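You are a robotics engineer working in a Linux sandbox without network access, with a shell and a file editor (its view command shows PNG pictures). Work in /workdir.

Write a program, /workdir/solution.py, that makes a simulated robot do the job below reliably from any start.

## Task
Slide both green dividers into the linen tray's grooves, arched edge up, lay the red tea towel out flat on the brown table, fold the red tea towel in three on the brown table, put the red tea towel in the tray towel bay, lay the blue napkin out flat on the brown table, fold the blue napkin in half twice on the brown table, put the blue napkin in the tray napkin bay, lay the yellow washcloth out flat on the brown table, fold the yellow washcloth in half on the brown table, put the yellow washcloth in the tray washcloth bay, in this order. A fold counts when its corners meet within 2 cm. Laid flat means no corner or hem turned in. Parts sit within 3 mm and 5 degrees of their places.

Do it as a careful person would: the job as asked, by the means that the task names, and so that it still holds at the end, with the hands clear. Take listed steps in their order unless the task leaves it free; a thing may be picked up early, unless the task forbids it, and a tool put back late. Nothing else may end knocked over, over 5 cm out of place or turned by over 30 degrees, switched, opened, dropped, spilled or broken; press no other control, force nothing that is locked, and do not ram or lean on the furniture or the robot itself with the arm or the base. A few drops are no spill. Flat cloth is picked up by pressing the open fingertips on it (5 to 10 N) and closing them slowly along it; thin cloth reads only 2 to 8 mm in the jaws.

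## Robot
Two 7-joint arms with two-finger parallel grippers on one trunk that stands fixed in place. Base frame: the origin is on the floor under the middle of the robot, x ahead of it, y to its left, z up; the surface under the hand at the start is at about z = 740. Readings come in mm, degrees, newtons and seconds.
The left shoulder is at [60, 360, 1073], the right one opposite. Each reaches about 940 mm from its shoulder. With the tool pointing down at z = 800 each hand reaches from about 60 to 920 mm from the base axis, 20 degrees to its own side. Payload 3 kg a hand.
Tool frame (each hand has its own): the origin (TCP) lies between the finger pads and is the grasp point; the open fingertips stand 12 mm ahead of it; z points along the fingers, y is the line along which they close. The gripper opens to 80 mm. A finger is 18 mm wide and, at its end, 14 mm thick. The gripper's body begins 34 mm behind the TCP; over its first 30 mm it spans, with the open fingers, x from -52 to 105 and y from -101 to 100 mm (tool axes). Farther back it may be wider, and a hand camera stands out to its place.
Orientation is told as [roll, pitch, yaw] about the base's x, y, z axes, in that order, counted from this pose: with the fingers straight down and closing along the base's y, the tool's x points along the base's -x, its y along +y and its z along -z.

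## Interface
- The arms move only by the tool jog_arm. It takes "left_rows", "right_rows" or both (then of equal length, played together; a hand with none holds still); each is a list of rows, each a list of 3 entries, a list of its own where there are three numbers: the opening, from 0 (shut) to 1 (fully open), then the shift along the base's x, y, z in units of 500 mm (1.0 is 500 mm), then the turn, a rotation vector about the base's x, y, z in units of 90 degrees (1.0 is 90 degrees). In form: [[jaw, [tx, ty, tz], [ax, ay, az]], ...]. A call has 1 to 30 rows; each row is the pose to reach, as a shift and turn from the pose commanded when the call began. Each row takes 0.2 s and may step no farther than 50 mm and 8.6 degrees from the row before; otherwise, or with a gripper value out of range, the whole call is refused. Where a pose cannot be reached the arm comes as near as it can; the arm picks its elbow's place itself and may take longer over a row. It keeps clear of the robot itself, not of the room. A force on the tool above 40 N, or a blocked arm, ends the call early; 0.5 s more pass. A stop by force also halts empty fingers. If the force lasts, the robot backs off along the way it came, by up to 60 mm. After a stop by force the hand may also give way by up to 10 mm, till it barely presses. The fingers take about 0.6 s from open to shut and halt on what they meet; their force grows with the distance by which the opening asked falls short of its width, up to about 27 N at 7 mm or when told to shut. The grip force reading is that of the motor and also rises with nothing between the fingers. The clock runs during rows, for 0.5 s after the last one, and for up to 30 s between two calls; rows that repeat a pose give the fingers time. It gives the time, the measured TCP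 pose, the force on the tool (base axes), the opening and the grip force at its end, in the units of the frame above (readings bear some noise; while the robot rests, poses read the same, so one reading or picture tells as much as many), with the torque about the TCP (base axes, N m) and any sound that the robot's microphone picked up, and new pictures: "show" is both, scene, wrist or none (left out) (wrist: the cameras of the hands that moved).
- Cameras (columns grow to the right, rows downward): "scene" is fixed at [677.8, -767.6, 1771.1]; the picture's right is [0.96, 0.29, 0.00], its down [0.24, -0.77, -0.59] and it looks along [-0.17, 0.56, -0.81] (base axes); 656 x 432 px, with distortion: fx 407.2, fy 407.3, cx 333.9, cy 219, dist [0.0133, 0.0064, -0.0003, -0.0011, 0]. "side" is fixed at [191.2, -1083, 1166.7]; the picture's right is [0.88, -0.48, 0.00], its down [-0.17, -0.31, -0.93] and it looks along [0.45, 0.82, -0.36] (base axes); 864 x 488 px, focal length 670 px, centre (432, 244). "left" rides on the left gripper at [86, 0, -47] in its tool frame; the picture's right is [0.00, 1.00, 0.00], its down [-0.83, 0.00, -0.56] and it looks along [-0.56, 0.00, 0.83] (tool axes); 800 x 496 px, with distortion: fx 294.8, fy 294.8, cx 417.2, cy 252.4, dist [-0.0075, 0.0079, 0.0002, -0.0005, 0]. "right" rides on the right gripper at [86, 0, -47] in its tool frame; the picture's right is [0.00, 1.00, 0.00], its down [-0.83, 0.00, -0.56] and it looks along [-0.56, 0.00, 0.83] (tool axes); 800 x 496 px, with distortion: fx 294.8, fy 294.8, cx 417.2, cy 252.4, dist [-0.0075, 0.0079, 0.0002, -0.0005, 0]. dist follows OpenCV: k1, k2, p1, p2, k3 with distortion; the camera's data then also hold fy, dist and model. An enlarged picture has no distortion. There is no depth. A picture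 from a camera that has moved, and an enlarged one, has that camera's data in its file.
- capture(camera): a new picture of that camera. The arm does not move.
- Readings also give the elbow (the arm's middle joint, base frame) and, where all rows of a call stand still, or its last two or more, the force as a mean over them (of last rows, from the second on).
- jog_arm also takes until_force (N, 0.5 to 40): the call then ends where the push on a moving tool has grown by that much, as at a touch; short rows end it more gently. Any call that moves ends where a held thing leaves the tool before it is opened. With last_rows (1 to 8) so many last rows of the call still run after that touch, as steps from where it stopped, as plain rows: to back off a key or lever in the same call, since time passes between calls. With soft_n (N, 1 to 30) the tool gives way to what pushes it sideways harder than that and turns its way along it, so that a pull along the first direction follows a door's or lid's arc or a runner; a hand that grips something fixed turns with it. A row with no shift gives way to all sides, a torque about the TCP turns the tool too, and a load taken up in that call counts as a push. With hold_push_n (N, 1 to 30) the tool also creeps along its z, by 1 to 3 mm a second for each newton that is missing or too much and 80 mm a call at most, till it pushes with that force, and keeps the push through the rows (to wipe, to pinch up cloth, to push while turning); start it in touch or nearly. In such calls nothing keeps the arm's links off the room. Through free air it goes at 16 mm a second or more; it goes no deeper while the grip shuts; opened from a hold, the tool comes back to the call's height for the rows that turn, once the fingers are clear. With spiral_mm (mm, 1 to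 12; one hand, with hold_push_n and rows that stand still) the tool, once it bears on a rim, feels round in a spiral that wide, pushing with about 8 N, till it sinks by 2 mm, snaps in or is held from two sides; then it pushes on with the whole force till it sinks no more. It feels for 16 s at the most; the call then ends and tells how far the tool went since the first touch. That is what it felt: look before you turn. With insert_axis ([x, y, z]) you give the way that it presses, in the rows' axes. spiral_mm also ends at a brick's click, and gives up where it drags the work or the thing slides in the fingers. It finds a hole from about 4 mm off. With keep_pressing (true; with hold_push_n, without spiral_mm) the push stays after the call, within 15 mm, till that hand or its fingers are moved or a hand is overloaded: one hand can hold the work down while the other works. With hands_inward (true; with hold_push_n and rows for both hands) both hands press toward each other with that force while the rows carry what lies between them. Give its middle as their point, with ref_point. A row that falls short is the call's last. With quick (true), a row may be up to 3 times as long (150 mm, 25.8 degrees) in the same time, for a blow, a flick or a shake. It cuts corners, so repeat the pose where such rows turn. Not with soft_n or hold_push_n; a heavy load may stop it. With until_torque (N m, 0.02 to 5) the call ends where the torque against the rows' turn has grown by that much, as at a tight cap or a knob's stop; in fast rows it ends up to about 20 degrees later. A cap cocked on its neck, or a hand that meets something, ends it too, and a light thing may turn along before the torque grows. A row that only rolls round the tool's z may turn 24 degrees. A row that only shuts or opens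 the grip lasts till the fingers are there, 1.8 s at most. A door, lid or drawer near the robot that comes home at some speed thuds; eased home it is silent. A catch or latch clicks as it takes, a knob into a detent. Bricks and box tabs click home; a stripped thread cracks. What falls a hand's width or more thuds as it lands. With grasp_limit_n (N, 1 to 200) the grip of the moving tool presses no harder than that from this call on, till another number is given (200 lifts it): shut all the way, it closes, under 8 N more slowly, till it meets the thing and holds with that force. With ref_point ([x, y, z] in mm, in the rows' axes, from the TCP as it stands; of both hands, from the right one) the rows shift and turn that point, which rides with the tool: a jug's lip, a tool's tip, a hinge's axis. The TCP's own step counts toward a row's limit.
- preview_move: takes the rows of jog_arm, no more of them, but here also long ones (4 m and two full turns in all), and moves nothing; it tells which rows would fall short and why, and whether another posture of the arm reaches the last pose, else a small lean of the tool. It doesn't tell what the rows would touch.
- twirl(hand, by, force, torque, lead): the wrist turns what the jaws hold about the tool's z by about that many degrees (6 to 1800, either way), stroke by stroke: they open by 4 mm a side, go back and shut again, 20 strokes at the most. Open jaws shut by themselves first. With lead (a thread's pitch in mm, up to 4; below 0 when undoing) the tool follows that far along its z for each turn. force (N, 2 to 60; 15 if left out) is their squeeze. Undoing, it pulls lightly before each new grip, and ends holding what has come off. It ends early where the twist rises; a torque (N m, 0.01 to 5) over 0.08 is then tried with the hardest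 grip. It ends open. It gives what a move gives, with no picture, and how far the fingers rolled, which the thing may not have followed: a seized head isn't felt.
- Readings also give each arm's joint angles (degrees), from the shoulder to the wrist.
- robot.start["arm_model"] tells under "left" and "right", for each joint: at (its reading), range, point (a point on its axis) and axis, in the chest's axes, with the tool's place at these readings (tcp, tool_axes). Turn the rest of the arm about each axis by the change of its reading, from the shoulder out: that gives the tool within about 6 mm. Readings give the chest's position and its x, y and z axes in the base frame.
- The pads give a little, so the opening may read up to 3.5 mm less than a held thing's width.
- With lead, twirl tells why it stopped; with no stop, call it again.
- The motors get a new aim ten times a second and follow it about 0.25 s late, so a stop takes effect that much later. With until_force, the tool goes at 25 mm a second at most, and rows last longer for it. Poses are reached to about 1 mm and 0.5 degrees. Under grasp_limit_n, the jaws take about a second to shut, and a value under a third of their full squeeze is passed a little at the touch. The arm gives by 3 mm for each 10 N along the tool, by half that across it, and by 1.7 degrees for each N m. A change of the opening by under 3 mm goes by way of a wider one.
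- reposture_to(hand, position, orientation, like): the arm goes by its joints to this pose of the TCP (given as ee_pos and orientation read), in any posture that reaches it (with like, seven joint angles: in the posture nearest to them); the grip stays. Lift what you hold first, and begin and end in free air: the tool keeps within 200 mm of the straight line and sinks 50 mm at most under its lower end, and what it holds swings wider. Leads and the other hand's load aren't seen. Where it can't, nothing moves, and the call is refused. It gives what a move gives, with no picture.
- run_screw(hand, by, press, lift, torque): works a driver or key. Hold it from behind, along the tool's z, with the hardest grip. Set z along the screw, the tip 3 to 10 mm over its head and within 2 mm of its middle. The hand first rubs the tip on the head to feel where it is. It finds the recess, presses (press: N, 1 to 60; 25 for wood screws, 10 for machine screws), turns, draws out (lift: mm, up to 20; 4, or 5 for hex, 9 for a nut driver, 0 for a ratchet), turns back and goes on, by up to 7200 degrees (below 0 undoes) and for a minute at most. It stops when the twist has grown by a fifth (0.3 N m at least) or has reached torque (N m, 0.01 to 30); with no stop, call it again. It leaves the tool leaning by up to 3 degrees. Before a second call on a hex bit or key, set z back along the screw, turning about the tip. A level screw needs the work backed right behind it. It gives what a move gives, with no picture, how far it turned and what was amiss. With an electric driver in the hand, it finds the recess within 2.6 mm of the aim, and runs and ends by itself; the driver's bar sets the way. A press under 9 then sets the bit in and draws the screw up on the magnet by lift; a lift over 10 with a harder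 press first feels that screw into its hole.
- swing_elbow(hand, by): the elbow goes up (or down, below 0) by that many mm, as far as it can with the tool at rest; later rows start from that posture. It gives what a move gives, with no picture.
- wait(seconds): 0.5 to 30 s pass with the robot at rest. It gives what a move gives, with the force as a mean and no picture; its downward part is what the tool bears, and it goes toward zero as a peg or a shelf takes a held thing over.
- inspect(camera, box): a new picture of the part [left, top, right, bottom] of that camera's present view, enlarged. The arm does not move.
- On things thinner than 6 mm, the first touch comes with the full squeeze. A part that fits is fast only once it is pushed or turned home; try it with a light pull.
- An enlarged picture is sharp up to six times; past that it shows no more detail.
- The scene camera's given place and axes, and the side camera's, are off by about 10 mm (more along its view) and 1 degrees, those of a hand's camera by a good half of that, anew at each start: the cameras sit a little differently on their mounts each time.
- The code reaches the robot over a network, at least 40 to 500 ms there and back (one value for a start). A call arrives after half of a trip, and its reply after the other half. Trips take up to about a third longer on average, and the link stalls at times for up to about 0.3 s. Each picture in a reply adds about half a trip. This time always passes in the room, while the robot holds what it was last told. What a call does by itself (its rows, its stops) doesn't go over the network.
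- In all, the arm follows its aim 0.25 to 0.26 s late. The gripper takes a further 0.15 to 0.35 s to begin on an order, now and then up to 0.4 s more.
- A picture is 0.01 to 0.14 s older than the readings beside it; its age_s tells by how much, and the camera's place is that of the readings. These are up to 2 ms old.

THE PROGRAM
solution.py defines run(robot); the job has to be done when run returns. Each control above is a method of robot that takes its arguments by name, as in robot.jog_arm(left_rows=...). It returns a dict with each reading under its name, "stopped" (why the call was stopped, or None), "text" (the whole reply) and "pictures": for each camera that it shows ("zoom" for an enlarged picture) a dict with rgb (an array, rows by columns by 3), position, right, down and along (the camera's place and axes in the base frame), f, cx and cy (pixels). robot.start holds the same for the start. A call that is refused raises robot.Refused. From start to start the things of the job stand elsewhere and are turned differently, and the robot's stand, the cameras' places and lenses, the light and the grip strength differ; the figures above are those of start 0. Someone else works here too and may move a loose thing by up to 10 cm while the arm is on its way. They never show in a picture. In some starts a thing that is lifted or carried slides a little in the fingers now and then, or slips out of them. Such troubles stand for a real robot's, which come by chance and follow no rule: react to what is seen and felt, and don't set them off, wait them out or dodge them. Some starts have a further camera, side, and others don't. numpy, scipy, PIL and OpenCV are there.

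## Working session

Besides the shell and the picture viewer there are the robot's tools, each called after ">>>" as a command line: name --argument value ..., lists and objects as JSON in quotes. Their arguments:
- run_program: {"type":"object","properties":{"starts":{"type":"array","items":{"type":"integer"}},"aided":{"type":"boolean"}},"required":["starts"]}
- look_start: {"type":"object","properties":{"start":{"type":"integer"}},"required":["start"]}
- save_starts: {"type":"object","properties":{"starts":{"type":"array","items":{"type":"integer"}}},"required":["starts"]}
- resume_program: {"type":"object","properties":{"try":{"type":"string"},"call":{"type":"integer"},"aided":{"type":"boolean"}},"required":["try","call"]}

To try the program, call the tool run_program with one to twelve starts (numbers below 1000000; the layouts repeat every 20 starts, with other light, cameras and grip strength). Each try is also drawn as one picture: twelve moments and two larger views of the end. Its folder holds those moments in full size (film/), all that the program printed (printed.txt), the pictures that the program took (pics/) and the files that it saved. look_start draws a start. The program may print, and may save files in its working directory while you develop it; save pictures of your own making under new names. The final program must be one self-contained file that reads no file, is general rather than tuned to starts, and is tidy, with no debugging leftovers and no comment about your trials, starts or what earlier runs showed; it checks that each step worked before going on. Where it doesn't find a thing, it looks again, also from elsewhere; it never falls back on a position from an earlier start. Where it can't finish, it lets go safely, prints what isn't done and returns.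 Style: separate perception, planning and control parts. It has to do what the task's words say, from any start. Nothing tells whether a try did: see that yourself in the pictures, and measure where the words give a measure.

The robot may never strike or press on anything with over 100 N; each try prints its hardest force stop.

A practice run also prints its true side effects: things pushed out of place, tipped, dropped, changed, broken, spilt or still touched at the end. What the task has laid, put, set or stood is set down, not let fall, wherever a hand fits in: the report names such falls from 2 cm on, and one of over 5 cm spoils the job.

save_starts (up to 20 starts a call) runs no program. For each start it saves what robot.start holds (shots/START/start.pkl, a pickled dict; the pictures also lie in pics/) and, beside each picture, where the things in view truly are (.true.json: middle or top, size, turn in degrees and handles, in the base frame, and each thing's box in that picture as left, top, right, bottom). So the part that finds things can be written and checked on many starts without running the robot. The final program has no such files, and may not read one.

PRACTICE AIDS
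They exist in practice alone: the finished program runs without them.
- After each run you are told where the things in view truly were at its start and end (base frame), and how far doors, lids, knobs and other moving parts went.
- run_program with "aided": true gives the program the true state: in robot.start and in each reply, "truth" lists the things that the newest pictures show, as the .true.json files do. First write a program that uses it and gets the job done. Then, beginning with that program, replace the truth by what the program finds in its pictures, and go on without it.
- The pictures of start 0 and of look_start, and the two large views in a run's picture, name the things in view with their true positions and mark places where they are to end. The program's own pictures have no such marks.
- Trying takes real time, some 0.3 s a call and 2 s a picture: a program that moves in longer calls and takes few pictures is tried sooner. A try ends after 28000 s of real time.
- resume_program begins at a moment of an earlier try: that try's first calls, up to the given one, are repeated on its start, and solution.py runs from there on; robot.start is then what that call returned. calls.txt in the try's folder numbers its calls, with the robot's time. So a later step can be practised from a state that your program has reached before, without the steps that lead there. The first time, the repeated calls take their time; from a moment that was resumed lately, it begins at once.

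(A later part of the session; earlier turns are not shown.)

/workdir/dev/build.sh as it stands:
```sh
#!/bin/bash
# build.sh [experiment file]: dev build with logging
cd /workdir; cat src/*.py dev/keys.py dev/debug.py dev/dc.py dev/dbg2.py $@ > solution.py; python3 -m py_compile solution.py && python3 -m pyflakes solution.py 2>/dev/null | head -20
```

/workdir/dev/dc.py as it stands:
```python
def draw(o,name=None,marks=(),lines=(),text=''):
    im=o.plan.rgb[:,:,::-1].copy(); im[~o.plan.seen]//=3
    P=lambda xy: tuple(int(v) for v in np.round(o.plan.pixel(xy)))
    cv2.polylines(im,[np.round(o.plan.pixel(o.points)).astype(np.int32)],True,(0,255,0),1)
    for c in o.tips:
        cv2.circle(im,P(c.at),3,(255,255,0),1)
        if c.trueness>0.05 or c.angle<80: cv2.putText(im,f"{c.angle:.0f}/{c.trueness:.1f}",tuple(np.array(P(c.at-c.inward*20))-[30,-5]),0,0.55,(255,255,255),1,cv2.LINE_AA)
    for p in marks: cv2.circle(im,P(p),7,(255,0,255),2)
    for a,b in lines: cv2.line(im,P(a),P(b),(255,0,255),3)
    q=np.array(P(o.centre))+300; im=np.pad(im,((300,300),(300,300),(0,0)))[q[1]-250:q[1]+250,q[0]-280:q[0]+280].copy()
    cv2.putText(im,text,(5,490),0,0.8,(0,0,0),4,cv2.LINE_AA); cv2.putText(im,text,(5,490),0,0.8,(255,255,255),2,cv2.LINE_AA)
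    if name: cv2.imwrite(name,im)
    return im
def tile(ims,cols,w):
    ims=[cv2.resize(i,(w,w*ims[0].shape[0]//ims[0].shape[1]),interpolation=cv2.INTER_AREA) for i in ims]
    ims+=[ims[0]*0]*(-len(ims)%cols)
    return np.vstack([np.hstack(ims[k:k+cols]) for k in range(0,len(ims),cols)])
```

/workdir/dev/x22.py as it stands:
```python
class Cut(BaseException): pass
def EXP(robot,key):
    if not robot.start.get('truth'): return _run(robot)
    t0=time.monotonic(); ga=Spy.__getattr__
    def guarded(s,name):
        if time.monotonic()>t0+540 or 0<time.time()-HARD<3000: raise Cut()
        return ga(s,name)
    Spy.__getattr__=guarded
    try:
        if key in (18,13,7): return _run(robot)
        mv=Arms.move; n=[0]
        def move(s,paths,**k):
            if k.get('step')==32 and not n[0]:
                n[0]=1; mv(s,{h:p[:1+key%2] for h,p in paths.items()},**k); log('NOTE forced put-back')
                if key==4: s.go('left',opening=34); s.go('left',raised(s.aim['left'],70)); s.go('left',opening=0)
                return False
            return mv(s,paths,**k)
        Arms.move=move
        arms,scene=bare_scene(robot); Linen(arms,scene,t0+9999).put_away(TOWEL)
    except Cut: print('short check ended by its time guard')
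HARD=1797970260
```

```bash
cd /workdir; sed -i "s/    if not robot.start.get('truth'): return _run(robot)/    if time.time()>HARD+900: return _run(robot)/" dev/x22.py; dev/build.sh dev/xc.py dev/x22.py; tail -22 solution.py | head -8
```

```text
    close_look(arms,o,tag,['right']); return o
class Cut(BaseException): pass
def EXP(robot,key):
    if time.time()>HARD+900: return _run(robot)
    t0=time.monotonic(); ga=Spy.__getattr__
    def guarded(s,name):
        if time.monotonic()>t0+540 or 0<time.time()-HARD<3000: raise Cut()
        return ga(s,name)
```

>>> run_program --starts '[118,18,13,0,3,4]' --aided true

```text
start 118: the program ran to its end; ended at 0 s after 0 calls; force stops 0; side effects: none; picture: runs/037_start118/film.png
truly, at the start (base frame, mm): tray divider middle [683.0, -117.0, 771.0], turned -26.0 degrees; tray divider middle [726.0, -138.0, 771.0], turned -26.0 degrees; red tea towel middle [449.0, 340.0, 761.0]; brown table top [655.0, -60.0, 740.0], turned 90.0 degrees; tray towel bay top [434.0, -480.0, 748.0], turned 90.0 degrees; blue napkin middle [675.0, 374.0, 756.0]; tray napkin bay top [625.0, -480.0, 748.0], turned 90.0 degrees; yellow washcloth middle [716.0, 122.0, 758.0]; tray washcloth bay top [817.0, -480.0, 748.0], turned 90.0 degrees; slotted rest middle [705.0, -128.0, 750.0], turned -116.0 degrees; linen tray middle [625.0, -480.0, 762.0], turned 0.0 degrees
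truly, at the end (base frame, mm): tray divider middle [683.0, -117.0, 771.0], turned -26.0 degrees; tray divider middle [726.0, -138.0, 771.0], turned -26.0 degrees; red tea towel middle [449.0, 340.0, 761.0]; brown table top [655.0, -60.0, 740.0], turned 90.0 degrees; tray towel bay top [434.0, -480.0, 748.0], turned 90.0 degrees; blue napkin middle [675.0, 374.0, 756.0]; tray napkin bay top [625.0, -480.0, 748.0], turned 90.0 degrees; yellow washcloth middle [716.0, 122.0, 758.0]; tray washcloth bay top [817.0, -480.0, 748.0], turned 90.0 degrees; slotted rest middle [705.0, -128.0, 750.0], turned -116.0 degrees; linen tray middle [625.0, -480.0, 762.0], turned 0.0 degrees
", line 2187, in run
    try: EXP(s,which(robot)) if 'EXP' in globals() else _run(s)
         ~~~^^^^^^^^^^^^^^^^
  File "solution.py", line 2312, in EXP
    arms,scene=bare_scene(robot); Linen(arms,scene,t0+9999).put_away(TOWEL)
               ^^^^^^^^^^
NameError: name 'bare_scene' is not defined

start 18: the program ran to its end; ended at 256 s after 118 calls; force stops 0; side effects: none; picture: runs/037_start18/film.png
truly, at the start (base frame, mm): tray divider middle [683.0, -117.0, 771.0], turned -26.0 degrees; tray divider middle [726.0, -138.0, 771.0], turned -26.0 degrees; red tea towel middle [449.0, 341.0, 761.0]; brown table top [655.0, -60.0, 740.0], turned 90.0 degrees; tray towel bay top [434.0, -480.0, 748.0], turned 90.0 degrees; blue napkin middle [675.0, 374.0, 756.0]; tray napkin bay top [625.0, -480.0, 748.0], turned 90.0 degrees; yellow washcloth middle [716.0, 123.0, 758.0]; tray washcloth bay top [817.0, -480.0, 748.0], turned 90.0 degrees; linen tray middle [625.0, -480.0, 762.0], turned 0.0 degrees; slotted rest middle [705.0, -128.0, 750.0], turned -116.0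 degrees
truly, at the end (base frame, mm): tray divider middle [724.0, -481.0, 774.0], turned 0.0 degrees; tray divider middle [528.0, -481.0, 774.0], turned 0.0 degrees; red tea towel middle [531.0, 234.0, 745.0]; brown table top [655.0, -60.0, 740.0], turned 90.0 degrees; tray towel bay top [434.0, -480.0, 748.0], turned 90.0 degrees; blue napkin middle [709.0, 520.0, 761.0]; tray napkin bay top [625.0, -480.0, 748.0], turned 90.0 degrees; yellow washcloth middle [446.0, 499.0, 761.0]; tray washcloth bay top [817.0, -480.0, 748.0], turned 90.0 degrees; linen tray middle [625.0, -480.0, 762.0], turned 0.0 degrees
short check ended by its time guard

start 13: the program ran to its end; ended at 244 s after 111 calls; force stops 0; side effects: guest towel is still touched; picture: runs/037_start13/film.png
truly, at the start (base frame, mm): tray divider middle [690.0, -80.0, 771.0], turned -11.0 degrees; tray divider middle [737.0, -89.0, 771.0], turned -11.0 degrees; red tea towel middle [399.0, 391.0, 761.0]; brown table top [605.0, -10.0, 740.0], turned 90.0 degrees; tray towel bay top [384.0, -430.0, 748.0], turned 90.0 degrees; blue napkin middle [625.0, 424.0, 756.0]; tray napkin bay top [575.0, -430.0, 748.0], turned 90.0 degrees; yellow washcloth middle [666.0, 173.0, 758.0]; tray washcloth bay top [767.0, -430.0, 748.0], turned 90.0 degrees; slotted rest middle [713.0, -85.0, 750.0], turned -101.0 degrees; linen tray middle [575.0, -430.0, 762.0], turned 0.0 degrees
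truly, at the end (base frame, mm): tray divider middle [674.0, -430.0, 774.0], turned 0.0 degrees; tray divider middle [478.0, -431.0, 774.0], turned 0.0 degrees; red tea towel middle [519.0, 260.0, 745.0]; brown table top [605.0, -10.0, 740.0], turned 90.0 degrees; tray towel bay top [384.0, -430.0, 748.0], turned 90.0 degrees; blue napkin middle [661.0, 570.0, 757.0]; tray napkin bay top [575.0, -430.0, 748.0], turned 90.0 degrees; yellow washcloth middle [397.0, 547.0, 761.0]; tray washcloth bay top [767.0, -430.0, 748.0], turned 90.0 degrees; slotted rest middle [713.0, -85.0, 750.0], turned -101.0 degrees
short check ended by its time guard

start 0: the program ran to its end; ended at 0 s after 0 calls; force stops 0; side effects: none; picture: runs/037_start0/film.png
truly, at the start (base frame, mm): tray divider middle [779.0, -143.0, 771.0], turned 1.0 degrees; tray divider middle [827.0, -142.0, 771.0], turned 1.0 degrees; red tea towel middle [449.0, 341.0, 761.0]; brown table top [655.0, -60.0, 740.0], turned 90.0 degrees; tray towel bay top [434.0, -480.0, 748.0], turned 90.0 degrees; blue napkin middle [675.0, 374.0, 756.0]; tray napkin bay top [625.0, -480.0, 748.0], turned 90.0 degrees; yellow washcloth middle [716.0, 123.0, 758.0]; tray washcloth bay top [817.0, -480.0, 748.0], turned 90.0 degrees; slotted rest middle [803.0, -142.0, 750.0], turned -89.0 degrees; linen tray middle [625.0, -480.0, 762.0], turned 0.0 degrees
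truly, at the end (base frame, mm): tray divider middle [779.0, -143.0, 771.0], turned 1.0 degrees; tray divider middle [827.0, -142.0, 771.0], turned 1.0 degrees; red tea towel middle [449.0, 341.0, 761.0]; brown table top [655.0, -60.0, 740.0], turned 90.0 degrees; tray towel bay top [434.0, -480.0, 748.0], turned 90.0 degrees; blue napkin middle [675.0, 374.0, 756.0]; tray napkin bay top [625.0, -480.0, 748.0], turned 90.0 degrees; yellow washcloth middle [716.0, 123.0, 758.0]; tray washcloth bay top [817.0, -480.0, 748.0], turned 90.0 degrees; slotted rest middle [803.0, -142.0, 750.0], turned -89.0 degrees; linen tray middle [625.0, -480.0, 762.0], turned 0.0 degrees
", line 2187, in run
    try: EXP(s,which(robot)) if 'EXP' in globals() else _run(s)
         ~~~^^^^^^^^^^^^^^^^
  File "solution.py", line 2312, in EXP
    arms,scene=bare_scene(robot); Linen(arms,scene,t0+9999).put_away(TOWEL)
               ^^^^^^^^^^
NameError: name 'bare_scene' is not defined

start 3: the program ran to its end; ended at 0 s after 0 calls; force stops 0; side effects: none; picture: runs/037_start3/film.png
truly, at the start (base frame, mm): tray divider middle [644.0, -118.0, 771.0], turned 0.0 degrees; tray divider middle [692.0, -118.0, 771.0], turned 0.0 degrees; red tea towel middle [449.0, 340.0, 761.0]; brown table top [655.0, -60.0, 740.0], turned 90.0 degrees; tray towel bay top [434.0, -480.0, 748.0], turned 90.0 degrees; blue napkin middle [675.0, 374.0, 756.0]; tray napkin bay top [625.0, -480.0, 748.0], turned 90.0 degrees; yellow washcloth middle [716.0, 122.0, 758.0]; tray washcloth bay top [817.0, -480.0, 748.0], turned 90.0 degrees; slotted rest middle [668.0, -118.0, 750.0], turned -90.0 degrees; linen tray middle [625.0, -480.0, 762.0], turned 0.0 degrees
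truly, at the end (base frame, mm): tray divider middle [644.0, -118.0, 771.0], turned 0.0 degrees; tray divider middle [692.0, -118.0, 771.0], turned 0.0 degrees; red tea towel middle [449.0, 340.0, 761.0]; brown table top [655.0, -60.0, 740.0], turned 90.0 degrees; tray towel bay top [434.0, -480.0, 748.0], turned 90.0 degrees; blue napkin middle [675.0, 374.0, 756.0]; tray napkin bay top [625.0, -480.0, 748.0], turned 90.0 degrees; yellow washcloth middle [716.0, 122.0, 758.0]; tray washcloth bay top [817.0, -480.0, 748.0], turned 90.0 degrees; slotted rest middle [668.0, -118.0, 750.0], turned -90.0 degrees; linen tray middle [625.0, -480.0, 762.0], turned 0.0 degrees
", line 2187, in run
    try: EXP(s,which(robot)) if 'EXP' in globals() else _run(s)
         ~~~^^^^^^^^^^^^^^^^
  File "solution.py", line 2312, in EXP
    arms,scene=bare_scene(robot); Linen(arms,scene,t0+9999).put_away(TOWEL)
               ^^^^^^^^^^
NameError: name 'bare_scene' is not defined

start 4: the program ran to its end; ended at 0 s after 0 calls; force stops 0; side effects: none; picture: runs/037_start4/film.png
truly, at the start (base frame, mm): tray divider middle [728.0, -74.0, 771.0], turned -1.0 degrees; tray divider middle [776.0, -75.0, 771.0], turned -1.0 degrees; red tea towel middle [399.0, 390.0, 761.0]; brown table top [605.0, -10.0, 740.0], turned 90.0 degrees; tray towel bay top [384.0, -430.0, 748.0], turned 90.0 degrees; blue napkin middle [625.0, 424.0, 756.0]; tray napkin bay top [575.0, -430.0, 748.0], turned 90.0 degrees; yellow washcloth middle [666.0, 172.0, 758.0]; tray washcloth bay top [767.0, -430.0, 748.0], turned 90.0 degrees; linen tray middle [575.0, -430.0, 762.0], turned 0.0 degrees; slotted rest middle [752.0, -75.0, 750.0], turned -91.0 degrees
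truly, at the end (base frame, mm): tray divider middle [728.0, -74.0, 771.0], turned -1.0 degrees; tray divider middle [776.0, -75.0, 771.0], turned -1.0 degrees; red tea towel middle [399.0, 390.0, 761.0]; brown table top [605.0, -10.0, 740.0], turned 90.0 degrees; tray towel bay top [384.0, -430.0, 748.0], turned 90.0 degrees; blue napkin middle [625.0, 424.0, 756.0]; tray napkin bay top [575.0, -430.0, 748.0], turned 90.0 degrees; yellow washcloth middle [666.0, 172.0, 758.0]; tray washcloth bay top [767.0, -430.0, 748.0], turned 90.0 degrees; linen tray middle [575.0, -430.0, 762.0], turned 0.0 degrees; slotted rest middle [752.0, -75.0, 750.0], turned -91.0 degrees
", line 2187, in run
    try: EXP(s,which(robot)) if 'EXP' in globals() else _run(s)
         ~~~^^^^^^^^^^^^^^^^
  File "solution.py", line 2312, in EXP
    arms,scene=bare_scene(robot); Linen(arms,scene,t0+9999).put_away(TOWEL)
               ^^^^^^^^^^
NameError: name 'bare_scene' is not defined
```

```bash
cd /workdir; sed -i "s/HARD+900/HARD+500/; s/t0+540/t0+430/; s/if key in (18,13,7):/if size(vec(*KEYS[key])-robot.start['right_ee_pos'][:2])>2.5 or key not in (0,3,4):/; s/^HARD=.*/HARD=$(date -d '20:14' +%s)/" dev/x22.py; sed -n '/^def bare_scene/,$p' dev/x20.py >> dev/x22.py; dev/build.sh dev/xc.py dev/x22.py; tail -17 solution.py | cut -c1-150
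```

```text
    Spy.__getattr__=guarded
    try:
        if size(vec(*KEYS[key])-robot.start['right_ee_pos'][:2])>2.5 or key not in (0,3,4): return _run(robot)
        mv=Arms.move; n=[0]
        def move(s,paths,**k):
            if k.get('step')==32 and not n[0]:
                n[0]=1; mv(s,{h:p[:1+key%2] for h,p in paths.items()},**k); log('NOTE forced put-back')
                if key==4: s.go('left',opening=34); s.go('left',raised(s.aim['left'],70)); s.go('left',opening=0)
                return False
            return mv(s,paths,**k)
        Arms.move=move
        arms,scene=bare_scene(robot); Linen(arms,scene,t0+9999).put_away(TOWEL)
    except Cut: print('short check ended by its time guard')
HARD=1797970440
def bare_scene(robot):
    arms=Arms(robot); scene=Scene(arms); scene.survey(); arms.go("left", HOME["left"]); d=scene.tray.middle-(625,-480); scene.rest_y=28+d[1]; scene.re
    log('scene',scene.table_z,scene.near_x,scene.wall_y,scene.rest_y); return arms,scene
```

>>> run_program --starts '[118,0,3,4]' --aided true

```text
start 118: the program ran to its end; ended at 121 s after 56 calls; force stops 0; side effects: linen divider1 is still touched; picture: runs/038_start118/film.png
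truly, at the start (base frame, mm): tray divider middle [683.0, -117.0, 771.0], turned -26.0 degrees; tray divider middle [726.0, -138.0, 771.0], turned -26.0 degrees; red tea towel middle [449.0, 340.0, 761.0]; brown table top [655.0, -60.0, 740.0], turned 90.0 degrees; tray towel bay top [434.0, -480.0, 748.0], turned 90.0 degrees; blue napkin middle [675.0, 374.0, 756.0]; tray napkin bay top [625.0, -480.0, 748.0], turned 90.0 degrees; yellow washcloth middle [716.0, 122.0, 758.0]; tray washcloth bay top [817.0, -480.0, 748.0], turned 90.0 degrees; slotted rest middle [705.0, -128.0, 750.0], turned -116.0 degrees; linen tray middle [625.0, -480.0, 762.0], turned 0.0 degrees
truly, at the end (base frame, mm): tray divider middle [724.0, -481.0, 774.0], turned 0.0 degrees; tray divider middle [527.0, -482.0, 805.0], turned 0.0 degrees; red tea towel middle [449.0, 340.0, 761.0]; brown table top [655.0, -60.0, 740.0], turned 90.0 degrees; tray towel bay top [434.0, -480.0, 748.0], turned 90.0 degrees; blue napkin middle [675.0, 374.0, 756.0]; tray napkin bay top [625.0, -480.0, 748.0], turned 90.0 degrees; yellow washcloth middle [716.0, 122.0, 758.0]; tray washcloth bay top [817.0, -480.0, 748.0], turned 90.0 degrees; linen tray middle [625.0, -480.0, 762.0], turned 0.0 degrees; slotted rest middle [704.0, -128.0, 750.0], turned -116.0 degrees
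short check ended by its time guard

start 0: the program ran to its end; ended at 100 s after 34 calls; force stops 0; side effects: guest washcloth is still touched; picture: runs/038_start0/film.png
truly, at the start (base frame, mm): tray divider middle [779.0, -143.0, 771.0], turned 1.0 degrees; tray divider middle [827.0, -142.0, 771.0], turned 1.0 degrees; red tea towel middle [449.0, 341.0, 761.0]; brown table top [655.0, -60.0, 740.0], turned 90.0 degrees; tray towel bay top [434.0, -480.0, 748.0], turned 90.0 degrees; blue napkin middle [675.0, 374.0, 756.0]; tray napkin bay top [625.0, -480.0, 748.0], turned 90.0 degrees; yellow washcloth middle [716.0, 123.0, 758.0]; tray washcloth bay top [817.0, -480.0, 748.0], turned 90.0 degrees; slotted rest middle [803.0, -142.0, 750.0], turned -89.0 degrees; linen tray middle [625.0, -480.0, 762.0], turned 0.0 degrees
truly, at the end (base frame, mm): tray divider middle [779.0, -143.0, 771.0], turned 1.0 degrees; tray divider middle [827.0, -142.0, 771.0], turned 1.0 degrees; red tea towel middle [423.0, 158.0, 751.0]; brown table top [655.0, -60.0, 740.0], turned 90.0 degrees; tray towel bay top [434.0, -480.0, 748.0], turned 90.0 degrees; blue napkin middle [712.0, 518.0, 757.0]; tray napkin bay top [625.0, -480.0, 748.0], turned 90.0 degrees; yellow washcloth middle [732.0, 121.0, 754.0]; tray washcloth bay top [817.0, -480.0, 748.0], turned 90.0 degrees; slotted rest middle [803.0, -142.0, 750.0], turned -89.0 degrees; linen tray middle [625.0, -480.0, 762.0], turned 0.0 degrees
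short check ended by its time guard

start 3: the program ran to its end; ended at 90 s after 30 calls; force stops 0; side effects: none; picture: runs/038_start3/film.png
truly, at the start (base frame, mm): tray divider middle [644.0, -118.0, 771.0], turned 0.0 degrees; tray divider middle [692.0, -118.0, 771.0], turned 0.0 degrees; red tea towel middle [449.0, 340.0, 761.0]; brown table top [655.0, -60.0, 740.0], turned 90.0 degrees; tray towel bay top [434.0, -480.0, 748.0], turned 90.0 degrees; blue napkin middle [675.0, 374.0, 756.0]; tray napkin bay top [625.0, -480.0, 748.0], turned 90.0 degrees; yellow washcloth middle [716.0, 122.0, 758.0]; tray washcloth bay top [817.0, -480.0, 748.0], turned 90.0 degrees; slotted rest middle [668.0, -118.0, 750.0], turned -90.0 degrees; linen tray middle [625.0, -480.0, 762.0], turned 0.0 degrees
truly, at the end (base frame, mm): tray divider middle [644.0, -118.0, 771.0], turned 0.0 degrees; tray divider middle [692.0, -118.0, 771.0], turned 0.0 degrees; red tea towel middle [440.0, 177.0, 752.0]; brown table top [655.0, -60.0, 740.0], turned 90.0 degrees; tray towel bay top [434.0, -480.0, 748.0], turned 90.0 degrees; blue napkin middle [728.0, 520.0, 759.0]; tray napkin bay top [625.0, -480.0, 748.0], turned 90.0 degrees; yellow washcloth middle [716.0, 122.0, 758.0]; tray washcloth bay top [817.0, -480.0, 748.0], turned 90.0 degrees; linen tray middle [625.0, -480.0, 762.0], turned 0.0 degrees
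short check ended by its time guard

start 4: the program ran to its end; ended at 89 s after 27 calls; force stops 0; side effects: none; picture: runs/038_start4/film.png
truly, at the start (base frame, mm): tray divider middle [728.0, -74.0, 771.0], turned -1.0 degrees; tray divider middle [776.0, -75.0, 771.0], turned -1.0 degrees; red tea towel middle [399.0, 390.0, 761.0]; brown table top [605.0, -10.0, 740.0], turned 90.0 degrees; tray towel bay top [384.0, -430.0, 748.0], turned 90.0 degrees; blue napkin middle [625.0, 424.0, 756.0]; tray napkin bay top [575.0, -430.0, 748.0], turned 90.0 degrees; yellow washcloth middle [666.0, 172.0, 758.0]; tray washcloth bay top [767.0, -430.0, 748.0], turned 90.0 degrees; linen tray middle [575.0, -430.0, 762.0], turned 0.0 degrees; slotted rest middle [752.0, -75.0, 750.0], turned -91.0 degrees
truly, at the end (base frame, mm): tray divider middle [728.0, -74.0, 771.0], turned -1.0 degrees; tray divider middle [776.0, -75.0, 771.0], turned -1.0 degrees; red tea towel middle [388.0, 194.0, 751.0]; brown table top [605.0, -10.0, 740.0], turned 90.0 degrees; tray towel bay top [384.0, -430.0, 748.0], turned 90.0 degrees; blue napkin middle [655.0, 562.0, 758.0]; tray napkin bay top [575.0, -430.0, 748.0], turned 90.0 degrees; yellow washcloth middle [666.0, 172.0, 758.0]; tray washcloth bay top [767.0, -430.0, 748.0], turned 90.0 degrees; linen tray middle [575.0, -430.0, 762.0], turned 0.0 degrees
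short check ended by its time guard
```

```bash
cd /workdir; cat src/*.py > solution.py; cmp solution.py dev/final.py && echo same; python3 - <<'E'
import ast,builtins,solution
t=ast.parse(open('solution.py').read())
bound={n.id for n in ast.walk(t) if isinstance(n,ast.Name) and not isinstance(n.ctx,ast.Load)}|{a.arg for a in ast.walk(t) if isinstance(a,ast.arg)}|{n.name for n in ast.walk(t) if isinstance(n,(ast.FunctionDef,ast.ClassDef,ast.ExceptHandler))}|set(dir(solution))|set(dir(builtins))
used={n.id for n in ast.walk(t) if isinstance(n,ast.Name) and isinstance(n.ctx,ast.Load)}
print('undefined',used-bound); used|={n.attr for n in ast.walk(t) if isinstance(n,ast.Attribute)}
print('unused',[n for n in {*dir(solution),*(n.name for n in ast.walk(t) if isinstance(n,ast.FunctionDef))} if n not in used and n[:2]!='__'])
E
grep -n "open(\|pickle\|truth\|print(\|imwrite" solution.py; for s in 0 3 4; do grep -A7 "NOTE forced" runs/038_start$s/log.txt | sed 's/ J\[[^]]*\]//g; s/ F\[[^]]*\]//g' | cut -c1-210 | head -5; done; grep -c "TRAY None" runs/038_start118/log.txt
```

```text
same
undefined set()
unused []
2143:        print(f"Stopped: {trouble}. Not done: {'; '.join(left_to_do)}.")
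0
```

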